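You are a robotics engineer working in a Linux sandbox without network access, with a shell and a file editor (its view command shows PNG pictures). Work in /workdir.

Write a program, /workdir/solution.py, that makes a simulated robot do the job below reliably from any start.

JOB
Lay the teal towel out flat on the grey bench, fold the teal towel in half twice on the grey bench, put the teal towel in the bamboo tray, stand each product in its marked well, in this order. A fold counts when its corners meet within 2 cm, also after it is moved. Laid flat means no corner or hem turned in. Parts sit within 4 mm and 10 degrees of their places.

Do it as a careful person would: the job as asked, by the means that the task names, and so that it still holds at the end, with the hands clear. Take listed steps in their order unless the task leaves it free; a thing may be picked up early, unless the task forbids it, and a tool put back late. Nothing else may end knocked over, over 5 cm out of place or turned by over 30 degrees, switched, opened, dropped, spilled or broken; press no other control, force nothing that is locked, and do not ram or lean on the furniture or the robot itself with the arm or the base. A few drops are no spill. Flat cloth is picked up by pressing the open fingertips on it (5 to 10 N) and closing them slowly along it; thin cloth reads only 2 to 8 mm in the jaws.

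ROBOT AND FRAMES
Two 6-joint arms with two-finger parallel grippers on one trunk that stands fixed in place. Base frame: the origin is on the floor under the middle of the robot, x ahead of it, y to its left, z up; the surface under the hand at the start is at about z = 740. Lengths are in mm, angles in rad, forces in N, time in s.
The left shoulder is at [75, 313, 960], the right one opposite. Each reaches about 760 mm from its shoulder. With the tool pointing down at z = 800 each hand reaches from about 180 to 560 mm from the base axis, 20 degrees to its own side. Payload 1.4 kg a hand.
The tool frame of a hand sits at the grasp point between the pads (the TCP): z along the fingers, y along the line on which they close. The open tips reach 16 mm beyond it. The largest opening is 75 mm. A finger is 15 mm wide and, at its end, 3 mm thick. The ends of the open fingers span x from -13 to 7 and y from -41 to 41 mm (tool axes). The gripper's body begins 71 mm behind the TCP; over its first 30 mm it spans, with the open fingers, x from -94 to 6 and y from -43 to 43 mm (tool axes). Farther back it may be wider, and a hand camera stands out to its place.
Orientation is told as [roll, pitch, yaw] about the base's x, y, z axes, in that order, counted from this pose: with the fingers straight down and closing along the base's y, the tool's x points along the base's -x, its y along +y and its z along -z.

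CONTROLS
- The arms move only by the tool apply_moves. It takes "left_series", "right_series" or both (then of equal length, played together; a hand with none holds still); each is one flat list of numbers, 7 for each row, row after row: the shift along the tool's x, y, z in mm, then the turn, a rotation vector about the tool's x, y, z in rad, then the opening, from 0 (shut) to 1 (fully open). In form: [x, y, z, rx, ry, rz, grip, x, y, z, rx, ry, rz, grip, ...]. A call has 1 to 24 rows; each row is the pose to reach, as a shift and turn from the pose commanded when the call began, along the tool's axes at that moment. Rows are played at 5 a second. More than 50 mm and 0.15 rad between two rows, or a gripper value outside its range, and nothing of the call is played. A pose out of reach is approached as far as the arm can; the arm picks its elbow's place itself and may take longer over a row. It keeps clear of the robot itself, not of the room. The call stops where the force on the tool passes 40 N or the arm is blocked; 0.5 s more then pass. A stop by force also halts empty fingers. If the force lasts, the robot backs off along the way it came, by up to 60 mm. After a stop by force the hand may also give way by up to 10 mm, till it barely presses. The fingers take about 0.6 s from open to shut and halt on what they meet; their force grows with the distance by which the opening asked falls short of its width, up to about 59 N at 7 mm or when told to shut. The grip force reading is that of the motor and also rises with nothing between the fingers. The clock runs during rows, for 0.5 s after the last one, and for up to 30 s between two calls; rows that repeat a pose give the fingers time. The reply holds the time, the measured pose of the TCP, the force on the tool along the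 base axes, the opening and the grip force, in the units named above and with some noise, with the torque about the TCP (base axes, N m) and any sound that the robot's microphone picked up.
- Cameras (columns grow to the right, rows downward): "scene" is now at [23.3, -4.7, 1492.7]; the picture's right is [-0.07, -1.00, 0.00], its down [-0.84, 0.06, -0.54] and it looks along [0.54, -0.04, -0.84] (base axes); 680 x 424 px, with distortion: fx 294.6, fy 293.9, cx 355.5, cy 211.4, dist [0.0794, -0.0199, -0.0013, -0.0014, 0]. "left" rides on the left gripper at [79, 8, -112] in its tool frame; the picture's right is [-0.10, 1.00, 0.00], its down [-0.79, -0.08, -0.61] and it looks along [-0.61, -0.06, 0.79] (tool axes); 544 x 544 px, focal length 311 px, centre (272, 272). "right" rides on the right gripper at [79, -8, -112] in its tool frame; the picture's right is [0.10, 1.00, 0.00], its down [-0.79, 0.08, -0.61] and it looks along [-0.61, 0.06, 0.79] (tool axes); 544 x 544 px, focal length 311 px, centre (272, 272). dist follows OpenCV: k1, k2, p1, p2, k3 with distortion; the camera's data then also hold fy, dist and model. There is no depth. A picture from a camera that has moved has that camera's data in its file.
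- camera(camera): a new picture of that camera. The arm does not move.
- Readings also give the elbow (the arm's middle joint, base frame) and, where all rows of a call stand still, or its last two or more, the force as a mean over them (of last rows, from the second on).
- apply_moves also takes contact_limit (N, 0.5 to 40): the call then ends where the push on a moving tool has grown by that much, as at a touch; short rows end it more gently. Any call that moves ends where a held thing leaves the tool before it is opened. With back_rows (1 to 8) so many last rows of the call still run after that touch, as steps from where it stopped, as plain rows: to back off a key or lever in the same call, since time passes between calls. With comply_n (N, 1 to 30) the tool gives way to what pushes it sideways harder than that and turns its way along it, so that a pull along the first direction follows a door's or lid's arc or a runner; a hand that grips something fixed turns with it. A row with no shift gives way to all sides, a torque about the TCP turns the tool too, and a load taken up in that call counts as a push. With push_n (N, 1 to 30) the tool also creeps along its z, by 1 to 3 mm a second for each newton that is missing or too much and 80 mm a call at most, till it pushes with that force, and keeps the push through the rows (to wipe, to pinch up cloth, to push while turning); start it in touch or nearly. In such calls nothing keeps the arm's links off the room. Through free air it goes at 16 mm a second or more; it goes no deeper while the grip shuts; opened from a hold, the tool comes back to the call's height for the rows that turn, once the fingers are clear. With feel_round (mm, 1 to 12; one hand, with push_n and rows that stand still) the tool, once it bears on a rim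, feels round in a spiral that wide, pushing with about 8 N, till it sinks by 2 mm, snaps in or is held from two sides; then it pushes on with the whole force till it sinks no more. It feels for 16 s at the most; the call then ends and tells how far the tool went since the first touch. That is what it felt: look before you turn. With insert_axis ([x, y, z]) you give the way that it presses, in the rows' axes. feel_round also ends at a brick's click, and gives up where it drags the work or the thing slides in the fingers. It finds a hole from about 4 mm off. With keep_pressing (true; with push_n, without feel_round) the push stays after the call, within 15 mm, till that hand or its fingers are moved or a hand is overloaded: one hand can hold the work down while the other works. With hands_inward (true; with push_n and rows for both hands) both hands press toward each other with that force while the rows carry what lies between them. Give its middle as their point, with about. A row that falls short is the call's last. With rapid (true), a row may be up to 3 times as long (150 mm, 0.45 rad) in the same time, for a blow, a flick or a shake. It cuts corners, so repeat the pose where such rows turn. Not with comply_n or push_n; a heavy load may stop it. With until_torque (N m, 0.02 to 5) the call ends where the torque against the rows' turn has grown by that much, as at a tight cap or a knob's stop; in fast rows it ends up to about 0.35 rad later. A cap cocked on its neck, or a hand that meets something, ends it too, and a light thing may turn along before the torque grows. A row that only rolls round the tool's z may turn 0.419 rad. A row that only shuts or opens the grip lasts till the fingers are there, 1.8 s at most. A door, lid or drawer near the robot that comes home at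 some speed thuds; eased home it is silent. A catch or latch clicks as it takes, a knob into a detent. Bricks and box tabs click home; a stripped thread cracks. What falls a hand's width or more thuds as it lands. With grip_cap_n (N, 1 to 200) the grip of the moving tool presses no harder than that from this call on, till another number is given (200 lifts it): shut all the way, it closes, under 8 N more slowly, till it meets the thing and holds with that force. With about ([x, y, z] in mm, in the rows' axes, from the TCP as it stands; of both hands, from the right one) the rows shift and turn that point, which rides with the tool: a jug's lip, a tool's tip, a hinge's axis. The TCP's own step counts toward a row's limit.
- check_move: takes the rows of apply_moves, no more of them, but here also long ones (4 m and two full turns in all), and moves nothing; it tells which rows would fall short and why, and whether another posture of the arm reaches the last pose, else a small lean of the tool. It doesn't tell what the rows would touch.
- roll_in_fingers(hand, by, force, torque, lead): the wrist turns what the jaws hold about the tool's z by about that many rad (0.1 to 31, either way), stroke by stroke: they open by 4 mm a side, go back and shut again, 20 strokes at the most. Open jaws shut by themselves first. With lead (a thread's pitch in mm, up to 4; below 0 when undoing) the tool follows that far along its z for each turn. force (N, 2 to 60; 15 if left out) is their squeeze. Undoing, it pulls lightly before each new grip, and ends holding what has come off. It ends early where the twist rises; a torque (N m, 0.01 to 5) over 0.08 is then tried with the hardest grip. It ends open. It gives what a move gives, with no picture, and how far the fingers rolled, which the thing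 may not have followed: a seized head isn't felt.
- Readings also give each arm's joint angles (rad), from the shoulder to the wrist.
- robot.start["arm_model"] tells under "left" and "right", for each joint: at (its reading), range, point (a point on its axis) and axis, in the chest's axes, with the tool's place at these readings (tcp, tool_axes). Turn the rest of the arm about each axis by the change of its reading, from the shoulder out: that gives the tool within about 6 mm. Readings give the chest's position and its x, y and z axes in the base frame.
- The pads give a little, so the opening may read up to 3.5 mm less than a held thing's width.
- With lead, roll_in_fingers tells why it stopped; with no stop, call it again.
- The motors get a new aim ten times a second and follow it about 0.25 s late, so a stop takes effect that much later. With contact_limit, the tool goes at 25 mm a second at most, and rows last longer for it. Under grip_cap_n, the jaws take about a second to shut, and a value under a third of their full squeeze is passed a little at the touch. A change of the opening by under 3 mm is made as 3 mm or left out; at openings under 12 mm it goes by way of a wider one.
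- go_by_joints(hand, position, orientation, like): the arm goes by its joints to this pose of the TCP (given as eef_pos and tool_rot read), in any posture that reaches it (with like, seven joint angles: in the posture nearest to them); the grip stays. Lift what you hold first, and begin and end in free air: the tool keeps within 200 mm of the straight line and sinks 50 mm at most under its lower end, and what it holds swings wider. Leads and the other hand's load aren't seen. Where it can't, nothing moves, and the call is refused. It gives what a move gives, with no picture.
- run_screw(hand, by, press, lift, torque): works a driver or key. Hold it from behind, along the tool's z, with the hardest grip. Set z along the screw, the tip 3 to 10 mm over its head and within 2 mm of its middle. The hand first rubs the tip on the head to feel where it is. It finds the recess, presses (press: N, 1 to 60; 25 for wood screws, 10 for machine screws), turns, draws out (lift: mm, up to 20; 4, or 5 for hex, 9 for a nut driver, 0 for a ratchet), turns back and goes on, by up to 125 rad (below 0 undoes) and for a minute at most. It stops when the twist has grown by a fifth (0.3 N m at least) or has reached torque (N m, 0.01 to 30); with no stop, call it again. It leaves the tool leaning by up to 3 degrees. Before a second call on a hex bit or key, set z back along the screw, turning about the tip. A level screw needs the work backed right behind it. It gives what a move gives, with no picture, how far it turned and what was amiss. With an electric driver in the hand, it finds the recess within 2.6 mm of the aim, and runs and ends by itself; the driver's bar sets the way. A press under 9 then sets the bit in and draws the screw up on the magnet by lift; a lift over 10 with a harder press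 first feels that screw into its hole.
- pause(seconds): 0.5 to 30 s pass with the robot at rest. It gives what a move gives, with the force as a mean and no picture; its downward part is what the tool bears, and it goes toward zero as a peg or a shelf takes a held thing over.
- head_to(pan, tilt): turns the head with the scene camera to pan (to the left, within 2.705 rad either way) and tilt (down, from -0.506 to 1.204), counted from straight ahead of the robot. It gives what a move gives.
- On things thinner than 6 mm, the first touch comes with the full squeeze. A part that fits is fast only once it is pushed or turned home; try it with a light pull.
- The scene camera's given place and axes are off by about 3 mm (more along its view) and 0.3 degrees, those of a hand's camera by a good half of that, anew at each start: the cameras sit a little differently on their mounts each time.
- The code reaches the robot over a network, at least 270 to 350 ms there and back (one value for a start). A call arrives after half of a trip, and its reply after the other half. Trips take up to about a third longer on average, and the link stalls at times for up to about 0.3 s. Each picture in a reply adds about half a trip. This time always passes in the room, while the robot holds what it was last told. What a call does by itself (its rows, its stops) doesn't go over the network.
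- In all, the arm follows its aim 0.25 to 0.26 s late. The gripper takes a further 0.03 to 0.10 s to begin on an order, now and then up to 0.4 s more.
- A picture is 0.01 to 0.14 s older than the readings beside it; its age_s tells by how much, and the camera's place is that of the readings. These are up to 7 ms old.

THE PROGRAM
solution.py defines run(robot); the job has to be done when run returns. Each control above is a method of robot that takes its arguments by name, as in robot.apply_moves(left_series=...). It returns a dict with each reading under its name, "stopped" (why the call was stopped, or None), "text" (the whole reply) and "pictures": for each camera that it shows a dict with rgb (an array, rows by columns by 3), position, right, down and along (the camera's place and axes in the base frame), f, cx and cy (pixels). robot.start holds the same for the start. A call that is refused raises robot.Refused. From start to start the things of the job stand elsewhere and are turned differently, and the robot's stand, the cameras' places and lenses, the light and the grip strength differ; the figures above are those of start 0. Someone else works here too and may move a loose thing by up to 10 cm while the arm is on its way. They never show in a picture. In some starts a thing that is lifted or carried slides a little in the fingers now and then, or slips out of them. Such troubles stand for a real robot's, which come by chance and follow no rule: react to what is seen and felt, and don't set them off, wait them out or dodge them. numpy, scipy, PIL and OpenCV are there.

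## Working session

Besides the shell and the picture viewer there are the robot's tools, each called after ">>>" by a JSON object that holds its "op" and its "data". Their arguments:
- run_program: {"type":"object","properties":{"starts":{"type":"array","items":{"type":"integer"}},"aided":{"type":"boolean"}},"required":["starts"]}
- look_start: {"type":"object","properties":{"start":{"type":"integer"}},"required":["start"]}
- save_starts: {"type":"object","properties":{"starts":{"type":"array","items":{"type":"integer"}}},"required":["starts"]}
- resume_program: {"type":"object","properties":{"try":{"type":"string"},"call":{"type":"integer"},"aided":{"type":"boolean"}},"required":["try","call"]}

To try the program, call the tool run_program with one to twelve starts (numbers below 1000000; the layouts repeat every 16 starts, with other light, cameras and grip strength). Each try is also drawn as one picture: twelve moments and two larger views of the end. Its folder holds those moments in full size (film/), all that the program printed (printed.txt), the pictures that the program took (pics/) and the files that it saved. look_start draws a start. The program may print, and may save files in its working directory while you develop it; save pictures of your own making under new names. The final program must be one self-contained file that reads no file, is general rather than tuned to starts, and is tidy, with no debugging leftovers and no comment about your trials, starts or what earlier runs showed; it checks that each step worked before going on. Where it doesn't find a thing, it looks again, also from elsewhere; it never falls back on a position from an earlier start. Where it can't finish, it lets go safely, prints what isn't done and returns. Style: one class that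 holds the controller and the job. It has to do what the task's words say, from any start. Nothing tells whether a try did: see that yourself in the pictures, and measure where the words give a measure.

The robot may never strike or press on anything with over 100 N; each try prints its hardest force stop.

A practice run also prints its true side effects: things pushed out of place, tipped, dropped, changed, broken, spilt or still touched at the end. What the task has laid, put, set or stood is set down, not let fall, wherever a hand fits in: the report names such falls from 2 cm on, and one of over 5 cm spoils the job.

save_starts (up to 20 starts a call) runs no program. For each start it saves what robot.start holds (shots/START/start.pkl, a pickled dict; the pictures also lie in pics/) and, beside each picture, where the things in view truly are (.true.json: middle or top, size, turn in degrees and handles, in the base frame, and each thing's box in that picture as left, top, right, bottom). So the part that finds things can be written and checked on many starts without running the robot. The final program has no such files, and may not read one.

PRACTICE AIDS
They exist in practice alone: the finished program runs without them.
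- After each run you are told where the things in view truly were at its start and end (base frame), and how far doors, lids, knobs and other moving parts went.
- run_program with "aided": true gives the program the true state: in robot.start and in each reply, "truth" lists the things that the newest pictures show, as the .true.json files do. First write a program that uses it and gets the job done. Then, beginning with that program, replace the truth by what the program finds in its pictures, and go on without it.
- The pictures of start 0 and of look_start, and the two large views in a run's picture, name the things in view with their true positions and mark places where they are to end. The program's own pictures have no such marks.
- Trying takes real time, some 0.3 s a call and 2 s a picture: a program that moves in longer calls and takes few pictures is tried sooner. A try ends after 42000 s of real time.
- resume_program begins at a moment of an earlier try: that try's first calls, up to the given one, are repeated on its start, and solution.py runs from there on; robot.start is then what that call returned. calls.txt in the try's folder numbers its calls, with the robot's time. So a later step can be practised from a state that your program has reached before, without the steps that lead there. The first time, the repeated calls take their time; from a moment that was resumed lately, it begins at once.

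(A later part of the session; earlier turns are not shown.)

View /workdir/tmp/a.png

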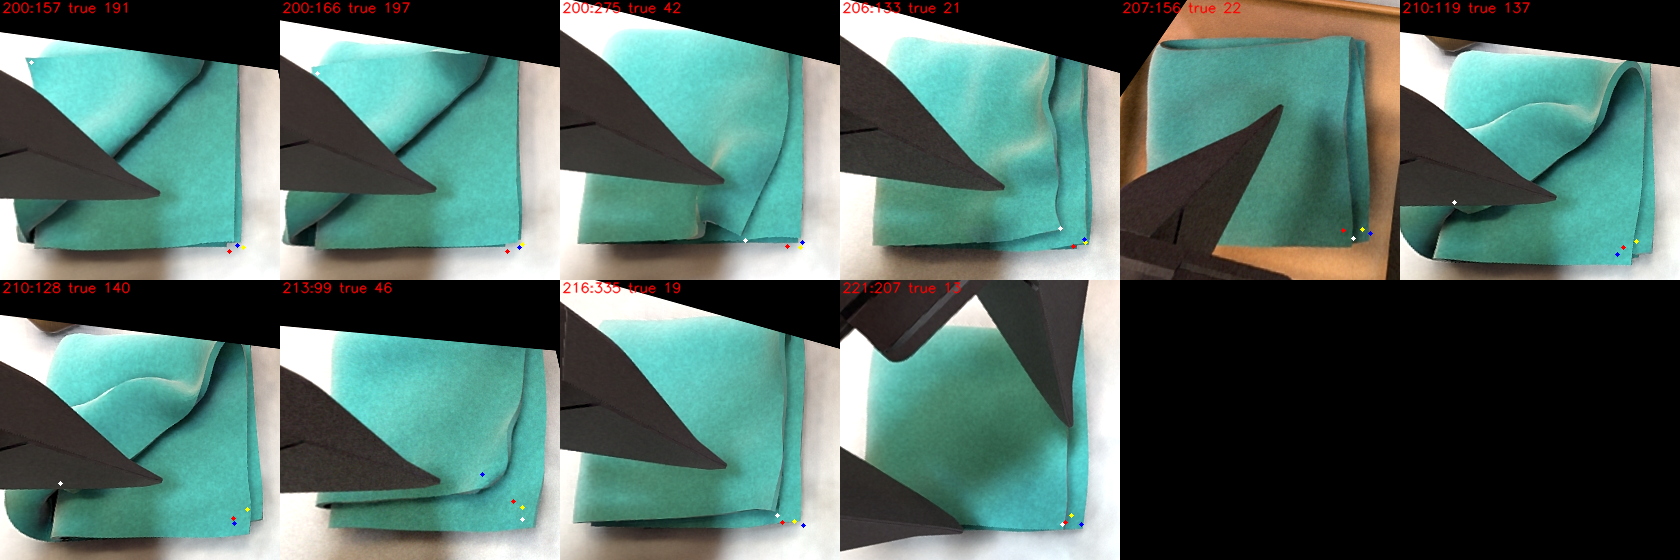

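```bash
cd /workdir && wc -l src/*.py && cat src/a_head.py src/b_arm.py
```

```text
   330 src/a_head.py
   169 src/b_arm.py
   288 src/c_see.py
   102 src/d_towel.py
   142 src/d_wares.py
   482 src/e_cloth.py
    65 src/f_wares.py
   225 src/g_place.py
   124 src/h_job.py
  1927 total
"""Lay the towel flat, fold it twice, put it in the tray and stand the products in the caddy.

Lengths are in mm and angles in degrees, unless a name or comment says otherwise. A pose is a pair
(position, rotation matrix) in the base frame. The job thinks in true poses: the arms' joint offsets
are measured with the cameras first, and every command and reading is corrected for them.
"""
from contextlib import suppress
from functools import cache
from itertools import permutations, product

import cv2
import numpy as np
from scipy.ndimage import gaussian_filter1d, minimum_filter1d
from scipy.spatial.transform import Rotation

HANDS = ("left", "right")
SIDE = {"left": 1, "right": -1}
UP = np.array([0.0, 0.0, 1.0])
TOOL_DOWN = np.diag([-1.0, 1.0, -1.0])
TIP = 16.0          # the fingertips reach this far beyond the TCP
OPEN = 75.0
BENCH = 740.0
CLOTH = 745.0       # the top of one layer of towel
SAFE = 912.0        # from this height a hand and what it holds pass over the tallest product
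DECK = (155, 865)   # the robot's own deck ends at this x and this z
NEAREST = 243.0     # the least x at which the fingers can pinch
TOWEL = 315.0
TRAY_FLOOR = 745.0
CADDY_TOP = 760.0
WELL_FLOOR = 747.0
WOOD = np.array([0.80, 0.56, 0.31])  # colours are relative to the bench's grey

# Balls (x, y, z, radius) in the tool frame that cover the camera, the wrist and the gripper's body.
BALLS = np.array([[92, 0, -115, 20], [-44, 0, -166, 42], [-44, 0, -110, 42],
                  [-5, 28, -80, 18], [-5, -28, -80, 18], [-85, 28, -80, 18], [-85, -28, -80, 18]])

# By the number of layers: where a corner is pinched (along and across), the opening, the fingers' roll, how much
# that grows as they close, their least tilt, and the least gap that shows all the layers to be in the jaws.
PINCHES = {1: (19, 16, 42, 5, 0, -30, 0), 2: (17, 21, 56, 10, 20, 35, 3.6), 4: (6, 76, 48, 18, 20, 0, 5.3)}
# By the number of layers and the hand: how far short of the near corner the hand lets go, how far inwards, and how
# far the arm is to yield as it presses the flap down. The first fold is laid a little askew, as the outer layer
# loses that much on its longer way round the second.
FOLDS = {1: {"right": (32, -11, -5), "left": (36, 8, -5)}, 2: {"right": (27, 2, 4), "left": (25, -16, 8)}}
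NEAT = 19.5         # corners that look no farther apart than this meet within 2 cm
ATTEMPTS = 14
PATIENCE = 3300     # s; after this time a towel that is folded less neatly goes into the tray as it is

SPINS = range(-180, 180, 20)  # the grasps that are considered for a product
TILTS = (0, 10, 20, 30, 35, 40, 45, 50, 55, 60)
ANY_TILTS = range(-130, 131, 10)
TIGHT = -10         # the least clearance of a grasp that is tried
NUDGES = ((0, 0), (-1.2, 0), (1.5, 0), (0, 0), (-3, 0), (3, 0), (0, 1.5), (0, -1.5))  # ahead and aside, try by try
GRIP = 30           # N
# The hand camera's views of things near the left arm and far from it: distance, yaw, tilt and roll.
NEAR_VIEWS = [(260, 70, 20, 0), (260, 0, 20, 0), (260, -70, 20, 0)]
FAR_VIEWS = [(280, -60, 20, 30), (340, 0, 35, 0), (280, 60, 20, -30)]

# Each product's radius and height, the radius of its cap and the cap's colour.
SHAPES = {
    "cleanser": (16, 88, 11.2, (1.15, 1.10, 1.05)),
    "toner": (14, 80, 9.8, (1.15, 0.60, 0.80)),
    "serum": (12, 66, 8.4, (1.00, 0.48, 0.16)),
    "mask": (21, 42, 20.7, (0.42, 0.90, 0.58)),
    "cream": (18, 40, 17.7, (0.60, 0.38, 0.80)),
    "eye gel": (9.5, 56, 6.6, (0.33, 0.53, 0.85)),
}

# Each product's well in the caddy's frame (x, y, radius) and the colour of the well's label.
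WELLS = {
    "cleanser": (-64, 38.3, 17.2, (1.12, 1.06, 1.00)),
    "toner": (0, 38.3, 15.2, (0.95, 0.42, 0.52)),
    "serum": (64, 38.3, 13.2, (0.95, 0.40, 0.12)),
    "mask": (-64, -23.9, 22.2, (0.35, 0.75, 0.45)),
    "cream": (0, -23.9, 19.2, (0.60, 0.37, 0.72)),
    "eye gel": (64, -23.9, 10.7, (0.30, 0.45, 0.75)),
}


# ------------------------------------------------------------------ geometry

def heading(angle):
    return np.array([np.cos(np.radians(angle)), np.sin(np.radians(angle)), 0.0])


def bearing(v):
    return np.degrees(np.arctan2(v[1], v[0]))


def unit(v):
    return v / np.maximum(np.linalg.norm(v, axis=-1, keepdims=True), 1e-9)


def at_height(p, z):
    return np.array([p[0], p[1], z], float)


def turn(vector):
    return Rotation.from_rotvec(vector).as_matrix()


def rotvec(R):
    return Rotation.from_matrix(R).as_rotvec()


def halfway(R, S):
    return turn(rotvec(S @ R.T) / 2) @ R


def swing(a, b):
    """The least rotation that takes the direction a to b."""
    return turn(unit(np.cross(a, b)) * np.arccos(np.clip(unit(a) @ unit(b), -1, 1)))


def wrapped(angle):
    return (angle + 180) % 360 - 180


def squared(angle):
    """The angle from the nearest of the base's axes."""
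    return (angle + 45) % 90 - 45


def overall(clearances):
    """The least clearance along the last axis; where several are tight, their shortfalls add up."""
    return np.maximum(clearances.min(-1), 4) - (4 - clearances).clip(0).sum(-1)


def facing(yaw=0.0, tilt=0.0, roll=0.0):
    """A tool orientation. With a positive tilt the fingers point towards yaw, away from the camera."""
    return Rotation.from_euler("ZYX", [yaw, -tilt, roll], degrees=True).as_matrix() @ TOOL_DOWN


def leaning(R, towards, angle):
    """R with the fingers swung by angle towards a bearing."""
    return turn(np.radians(angle) * heading(towards - 90)) @ R


def by_tips(p, R):
    """The pose that puts the middle of the fingertips at p."""
    return np.asarray(p, float) - TIP * R[:, 2], R


def in_base(tool, held):
    """A product's pose in the base frame, from the tool's pose and its own in the tool's frame."""
    p, R = tool
    return np.r_[p + R @ held[:3], R @ held[3:]]


def in_tool(tool, pose):
    p, R = tool
    return np.r_[(pose[:3] - p) @ R, pose[3:] @ R]


def arm_base(hand):
    return np.array([60.0, 300.0 * SIDE[hand], 960.0])


def arm_joints(hand, p, R):
    """A point on each joint's axis, the axes, the share of each of the arm's ten errors (six offsets and
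    four gains) in each joint's angle, and the angle that is left to the nearest joint limit."""
    base = arm_base(hand)
    wrist = p - 166.5 * R[:, 2] - 44.3 * R[:, 0]
    out = heading(bearing(wrist - base))
    across = np.cross(UP, out)
    pitch = np.arctan2(R[:, 2] @ out, R[2, 2]) % (2 * np.pi)
    link = out * np.sin(pitch) + UP * np.cos(pitch)
    shoulder, knuckle = base + 20 * out, wrist - 73.8 * link
    span = knuckle - shoulder
    bend = np.arccos(np.clip((span @ span - 264 ** 2 - 252.2 ** 2) / (2 * 264 * 252.2), -1, 1))
    lift = np.arctan2(span @ out, span[2]) - np.arctan2(252.2 * np.sin(bend), 264 + 252.2 * np.cos(bend))
    elbow = shoulder + 264 * (out * np.sin(lift) + UP * np.cos(lift))
    normal = np.cross(across, link)
    roll = np.arctan2(R[:, 0] @ np.cross(R[:, 2], normal), R[:, 0] @ normal)
    spare = min(1.536 - abs(pitch - lift - bend - 0.24), 2.06 - abs(roll), 2.8 - bend,
                (510 - np.linalg.norm(span)) / 150)
    gains = np.eye(6, 4) * [np.arctan2(out[1], out[0]), lift - 0.6, bend - 1.5, pitch - lift - bend - 0.8]
    return (np.array([base, shoulder, elbow, knuckle, wrist, wrist]),
            np.array([UP, across, across, across, -normal, R[:, 2]]), np.c_[np.eye(6), gains], np.degrees(spare))


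def wrist_balls(hand, p, R):
    """Balls (x, y, z, radius) that cover the hand, the wrist and its motors."""
    pivots, axes, _, _ = arm_joints(hand, p, R)
    return np.r_[np.c_[BALLS[:, :3] @ R.T + p, BALLS[:, 3]],
                 [[*(pivots[4] + 72 * axes[4]), 40], [*pivots[3], 45], [*(0.7 * pivots[3] + 0.3 * pivots[2]), 40]]]


def hand_balls(opening):
    """Balls (x, y, z, radius) in the tool frame that cover the hand closely; the fingers' ends come first."""
    fingers = [(x, side * (opening / 2 + y), z, 2) for z, thick, back in
               ((15, 2, -7), (0, 6, -22), (-16, 11, -40), (-32, 17, -59), (-50, 25, -80), (-70, 25, -80))
               for side in (-1, 1) for x in (5, back / 2, back) for y in (1, thick)]
    body = [(x, y, z, 12) for x in (-6, -44, -82) for y in (-31, -10, 10, 31) for z in (-83, -105)]
    return np.r_[fingers, body, [(x, 0, -108, 12) for x in (15, 35, 55)], BALLS[:3]]


def project(view, points):
    """Pixels of points; points behind the camera land far outside the picture."""
    x, y, z = np.moveaxis((np.asarray(points, float) - view["eye"]) @ view["axes"], -1, 0)
    x, y = (np.where(z > 10, v / np.maximum(z, 10), 9).clip(-2, 2) for v in (x, y))
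    k1, k2, p1, p2 = view["dist"][:4]
    r = x * x + y * y
    s = 1 + k1 * r + k2 * r * np.minimum(r, 2.5)
    return np.stack([x * s + 2 * p1 * x * y + p2 * (r + 2 * x * x),
                     y * s + 2 * p2 * x * y + p1 * (r + 2 * y * y)], -1) * view["focal"] + view["centre"]


def locate(view, pixels, z):
    """The points at height z that show at these pixels."""
    aim = (np.asarray(pixels, float) - view["centre"]) / view["focal"]
    ray = aim.copy()
    for _ in range(8):
        points = view["eye"] + 100 * np.concatenate([ray, np.ones_like(ray[..., :1])], -1) @ view["axes"].T
        ray += aim - (project(view, points) - view["centre"]) / view["focal"]
    rays = points - view["eye"]
    return view["eye"] + rays * ((z - view["eye"][2]) / np.minimum(rays[..., 2], -1e-6))[..., None]


def sample(image, pixels, outside=0):
    """Image values at an array of pixels with two leading dimensions."""
    return cv2.remap(image, pixels.astype("f4"), None, cv2.INTER_LINEAR, borderValue=(outside,) * 3)


def relative(pose, points):
    """Points of the base frame in a thing's own frame."""
    return placed((0, 0, -pose[2]), points - at_height(pose, 0))


def ground(x0, x1, y0, y1, z, step):
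    """A level grid of points: its columns run along x and its rows along y."""
    x, y = np.meshgrid(np.arange(x0, x1, step), np.arange(y0, y1, step))
    return np.dstack([x, y, np.full(x.shape, z)]).astype(float)


def placed(pose, points):
    """Points of a thing's own frame in the base frame; its pose is (x, y, yaw)."""
    return np.asarray(points, float) @ turn(np.radians(pose[2]) * UP).T + at_height(pose, 0)


# ------------------------------------------------------------------ edge models
# An edge model is a list of (candidates, normal, contrast, coarse). Of the candidate points the one that lies
# outermost in a picture makes the edge; contrast weighs the colour step that is met going along the normal.

def box_edges(half, profile, contrast, spacing, margin, coarse=True, centre=(0, 0), sides=(0, 90, 180, 270)):
    edges = []
    for angle in sides:
        normal, along = heading(angle), heading(angle + 90)
        reach, length = abs(normal[:2] @ half), abs(along[:2] @ half) - margin
        for t in np.linspace(-length, length, max(3, int(2 * length / spacing))):
            points = [at_height(centre, z) + (reach + out) * normal + t * along for out, z in profile]
            edges.append(((points * 3)[:3], normal, contrast, coarse))
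    return edges


def caddy_edges():
    edges = box_edges((100, 65), [(0, BENCH), (0, CADDY_TOP)], (-0.6, 0, 1), 8, 6)
    for x, y, radius, colour in WELLS.values():
        for normal in map(heading, range(0, 360, 12)):
            edges.append(([(x, y, CADDY_TOP) + radius * normal] * 3, normal, (1, 0.7, 0.3), False))
        edges += box_edges((25.2, 5.8), [(0, CADDY_TOP)], unit(WOOD - colour), 6, 3, False, (x, label_row(y)))
    return edges


def label_row(well_y):
    return 13.8 if well_y > 0 else -54.9


def product_model(name):
    """A product as seen from the side, with x across, y towards the camera and z along its axis from its middle:
    points on its edges, the edges' directions, the end face that each needs in view, and points in its cap."""
    radius, height, cap, _ = SHAPES[name]
    top = height / 2
    edges = [((side * (radius if z < top - 21 else cap), 0, z), UP, 0)
             for side in (-1, 1) for z in np.r_[np.linspace(5 - top, top - 24, 5), top - 13, top - 5]]
    for angle in range(15, 360, 30):
        edges.append((cap * heading(angle) + top * UP, heading(angle + 90), angle > 180))
    for angle in range(30, 360, 60):
        edges.append(((radius - 0.7) * heading(angle) - top * UP, heading(angle + 90), -(angle > 180)))
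    inside = [(x * cap, y * cap, top + z) for x, y, z in ((0, 0.3, -2), (-0.6, 0, -4), (0.6, 0, -4), (0, 1, -8))]
    return *(np.array(column, float) for column in zip(*edges)), np.array(inside)


def product_outline(name, pose, eye):
    """Points on a product's exact outline as seen from the eye, the outline's normals there, and each point's
    part: 0 for the sides, 1 for the foot and 2 for the cap's end."""
    radius, height, cap, _ = SHAPES[name]
    axis = unit(pose[3:])
    across = unit(np.cross(eye - pose[:3], axis))
    towards = np.cross(axis, across)
    z = np.r_[3:height - 24:2, height - 11:height - 1:2][:, None]
    r = np.where(z < height - 24, radius, cap)
    sine = (r / ((eye - pose[:3]) @ towards)).clip(0, 1)
    normals = [sine * towards + side * np.sqrt(1 - sine ** 2) * across for side in (-1, 1)]
    points = [pose[:3] + (z - height / 2) * axis + r * normal for normal in normals]
    angles = np.radians(np.arange(4, 360, 8))[:, None]
    out = np.cos(angles) * across + np.sin(angles) * towards
    for end, r, rounding in ((-axis, radius, 2.0), (axis, cap, 0.8)):
        rim = pose[:3] + (height / 2 - rounding) * end + (r - rounding) * out
        outermost = ((eye - rim) * out).sum(1) * ((eye - rim) @ end) < 0
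        normal = unit(np.cross(np.cross(axis, out), eye - rim))
        normal *= np.sign((normal * (out + end)).sum(1, keepdims=True))
        points.append((rim + rounding * normal)[outermost])
        normals.append(normal[outermost])
    return np.concatenate(points), np.concatenate(normals), np.repeat([0, 0, 1, 2], list(map(len, points)))


def underside(name, poses):
    """The height of a product's lowest point."""
    x, y, z = unit(poses[..., 3:]).T
    return poses[..., 2] - SHAPES[name][1] / 2 * abs(z) - SHAPES[name][0] * np.hypot(x, y)


def righted(pose):
    """A product's pose, made upright if it nearly is."""
    return np.r_[pose[:3], UP] if pose[5] > 0.99 else pose


def chroma(rgb):
    log = np.log(np.asarray(rgb, "f4") + 0.06)
    return log - log.mean(-1, keepdims=True)


EDGES = {name: [np.array(column) for column in zip(*edges)] for name, edges in {
    "bench": box_edges((425, 596), [(0, BENCH)], (-0.3, -0.3, -0.3), 12, 15),
    "tray": box_edges((120, 120), [(0, BENCH), (0, BENCH + 20), (-2, BENCH + 22)], (-0.6, 0, 1), 8, 16),
    "caddy": caddy_edges(),
}.items()}
FURNITURE = list(EDGES)
SMOOTHING = {hand: leaning(leaning(facing(-60 * side), -90 * side, 10), 0, -8) for hand, side in SIDE.items()}


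class Unfinished(Exception):
    """A step of the job can't be completed."""


class Job:
    """The controller of the two arms and the job that it does."""

    def __init__(self, robot):
        self.robot = robot
        self.reading = robot.start
        self.errors = {hand: np.zeros(10) for hand in HANDS}  # of the joints' readings, see arm_joints
        self.mounts = {camera: np.zeros(6) for camera in HANDS + ("scene",)}
        self.sent = {hand: self.read_pose(hand) for hand in HANDS}  # the commanded poses, in the readings' terms
        self.opening = {hand: OPEN for hand in HANDS}
        self.things = {}    # name: (x, y, yaw)
        self.products = {}  # name: middle and axis, as last seen
        self.stood = set()  # the products that are in their wells
        self.head = robot.start["head pan, tilt"]
        self.taken_at = None  # where the left hand can set down the product that it holds
        self.trails = 0     # how often the towel has been trailed over the bench
        self.hung_far = False  # whether the hem by which the towel last hung lies on the far side
        self.lane = 0.0     # y of the middle of the free strip of bench in front of the robot

    # -------------------------------------------------------------- poses

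    def read_pose(self, hand):
        angles = self.reading[hand + "_tool_rot"]
        return np.array(self.reading[hand + "_eef_pos"]), Rotation.from_euler("xyz", angles).as_matrix() @ TOOL_DOWN

    def true_pose(self, hand, p, R):
        """Where the tool truly is when it reads as (p, R)."""
        pivots, axes, shares, _ = arm_joints(hand, p, R)
        for pivot, twist in zip(pivots[::-1], turn(axes * (shares @ self.errors[hand])[:, None])[::-1]):
            p, R = pivot + twist @ (p - pivot), twist @ R
        return p, R

    def as_read(self, hand, p, R):
        """How the tool reads when it truly is at (p, R)."""
        read_p, read_R = p, R
        for _ in range(4):
            true_p, true_R = self.true_pose(hand, read_p, read_R)
            read_p, read_R = read_p + p - true_p, turn(rotvec(R @ true_R.T @ read_R))
        return read_p, read_R

    def pose(self, hand):
        return self.true_pose(hand, *self.read_pose(hand))

    def aim(self, hand, shift=(0, 0, 0)):
        """The commanded pose, shifted."""
        p, R = self.true_pose(hand, *self.sent[hand])
        return p + shift, R

    def tips(self, hand):
        p, R = self.pose(hand)
        return p + TIP * R[:, 2]

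    def gap(self, hand):
        return self.reading[hand + "_finger_gap"]

    def room(self, hand, p, R):
        """How well a pose keeps clear of the joint limits, the robot's deck and the bench; below zero it doesn't."""
        balls, radii = BALLS[:, :3] @ R.T + p, BALLS[:, 3]
        deck = np.maximum(balls[:, 0] - DECK[0], balls[:, 2] - DECK[1]) - radii
        return min(arm_joints(hand, *self.as_read(hand, p, R))[3], deck.min() / 2, (balls[:, 2] - radii - BENCH).min())

    def apart(self, poses):
        """How far the wrists keep from each other with the hands at these poses, or else where they are."""
        a, b = (wrist_balls(hand, *self.as_read(hand, *poses.get(hand, self.aim(hand)))) for hand in HANDS)
        return (np.linalg.norm(a[:, None, :3] - b[:, :3], axis=2) - a[:, 3:] - b[:, 3]).min()

    def eased(self, hand, tips, R):
        """The pose with the fingertips at tips and, of the orientations near R that have room, the nearest."""
        out = bearing(np.asarray(tips) - arm_base(hand))
        best = (-np.inf, None)
        for twist, lean in sorted(product((0, 6, -6, 12, -12, 20, -20), (0, 7, -7, 14, -14, 21, 28, 36, 45)),
                                  key=np.linalg.norm):
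            pose = by_tips(tips, leaning(turn(np.radians(twist) * UP) @ R, out, lean))
            room = self.room(hand, *pose)
            if room > 3:
                return pose
            best = max(best, (room, pose), key=lambda option: option[0])
        return best[1]

    def station(self, spots):
        """Poses for the hands' (fingertips, orientation): eased, and leaning inwards if the wrists would meet."""
        for lean in range(0, 36, 5):
            middle = np.mean([tips for tips, _ in spots.values()], 0)
            poses = {hand: self.eased(hand, tips, leaning(R, bearing(middle - tips), lean))
                     for hand, (tips, R) in spots.items()}
            if len(poses) == 1 or self.apart(poses) > 35:
                break
        return poses

    # -------------------------------------------------------------- moving

    def play(self, rows, **options):
        """Play each hand's rows of (position, rotation, opening in mm). Tells whether they all ran."""
        for first in range(0, len(next(iter(rows.values()))), 24):
            series = {}
            for hand, own in rows.items():
                origin, frame = self.sent[hand]
                numbers = series[hand + "_series"] = []
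                for p, R, self.opening[hand] in own[first:first + 24]:
                    p, R = self.sent[hand] = self.as_read(hand, p, R)
                    numbers += np.r_[(p - origin) @ frame, rotvec(frame.T @ R), self.opening[hand] / OPEN].tolist()
            self.reading = self.robot.apply_moves(**series, **options)
            ran = not self.reading["stopped"] and "out of reach" not in self.reading["text"]
            if not ran or "push_n" in options:
                self.sent.update({hand: self.read_pose(hand) for hand in rows})
            if not ran:
                return False
        return True

    def move(self, paths, step=40, opening=None, rest=1, **options):
        """Move the hands together, each through its list of poses, in rows of at most step mm."""
        rows = {hand: [self.aim(hand)] for hand in paths}
        for poses in zip(*paths.values()):
            legs = {hand: (*rows[hand][-1], p - rows[hand][-1][0], rotvec(R @ rows[hand][-1][1].T))
                    for hand, (p, R) in zip(paths, poses)}
            count = 1 + int(max(max(np.linalg.norm(shift) / step, np.linalg.norm(twist) / 0.13)
                                for _, _, shift, twist in legs.values()))
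            for hand, (p, R, shift, twist) in legs.items():
                rows[hand] += [(p + shift * i / count, turn(twist * i / count) @ R) for i in range(1, count + 1)]
        return self.play({hand: [(*pose, self.opening[hand] if opening is None else opening)
                                 for pose in own[1:] + own[-1:] * rest] for hand, own in rows.items()}, **options)

    def shift(self, hands, by, **options):
        return self.move({hand: [self.aim(hand, by)] for hand in hands}, **options)

    def carry(self, stations, **options):
        """Move through stations, each the (fingertips, orientation) of every hand that moves."""
        poses = [self.station(spots) for spots in stations]
        return self.move({hand: [pose[hand] for pose in poses] for hand in poses[0]}, **options)

    def travel(self, poses, **options):
        """Take the hands to these poses by a way that passes over everything on the bench. Where the arms are
        stopped, they back away from the robot and from each other and try again."""
        for _ in range(3):
            stations = [{} for _ in range(6)]
            for hand, (p, R) in poses.items():
                start, start_R = self.aim(hand)
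                start, end = start + TIP * start_R[:, 2], p + TIP * R[:, 2]
                middle_R = halfway(start_R, R)
                if np.linalg.norm(rotvec(R @ start_R.T)) > 2:  # the short way round may pass the wrist's stop
                    middle_R = facing(bearing((start + end) / 2 - arm_base(hand)), 20)
                turns = start_R, halfway(start_R, middle_R), middle_R, halfway(middle_R, R), R
                for station, tips, own_R in zip(stations, np.linspace(start, end, 5), turns):
                    station[hand] = at_height(tips, max(tips[2], SAFE - TIP)), own_R
                stations[-1][hand] = end, R
            self.carry(stations, **options)
            off = max(np.linalg.norm(self.tips(hand) - tips) for hand, (tips, _) in stations[-1].items())
            if 12 < off < 35:
                self.sent.update({hand: self.read_pose(hand) for hand in poses})
                self.carry(stations[-1:], **options)
            if off < 35:
                return True
            for hand in poses:
                ahead = np.clip(340 - self.pose(hand)[0][0], -30, 45)
                self.shift([hand], (ahead, 15 * SIDE[hand], 25), step=15)
        return False

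    def park(self, hands=HANDS):
        """Move the hands out of the scene camera's view of the bench."""
        places = {hand: np.array([260, 470 * SIDE[hand], 960]) for hand in hands}
        poses = {hand: (p, facing()) for hand, p in places.items() if np.linalg.norm(self.pose(hand)[0] - p) > 20}
        if poses:
            self.travel(poses, step=46)
```

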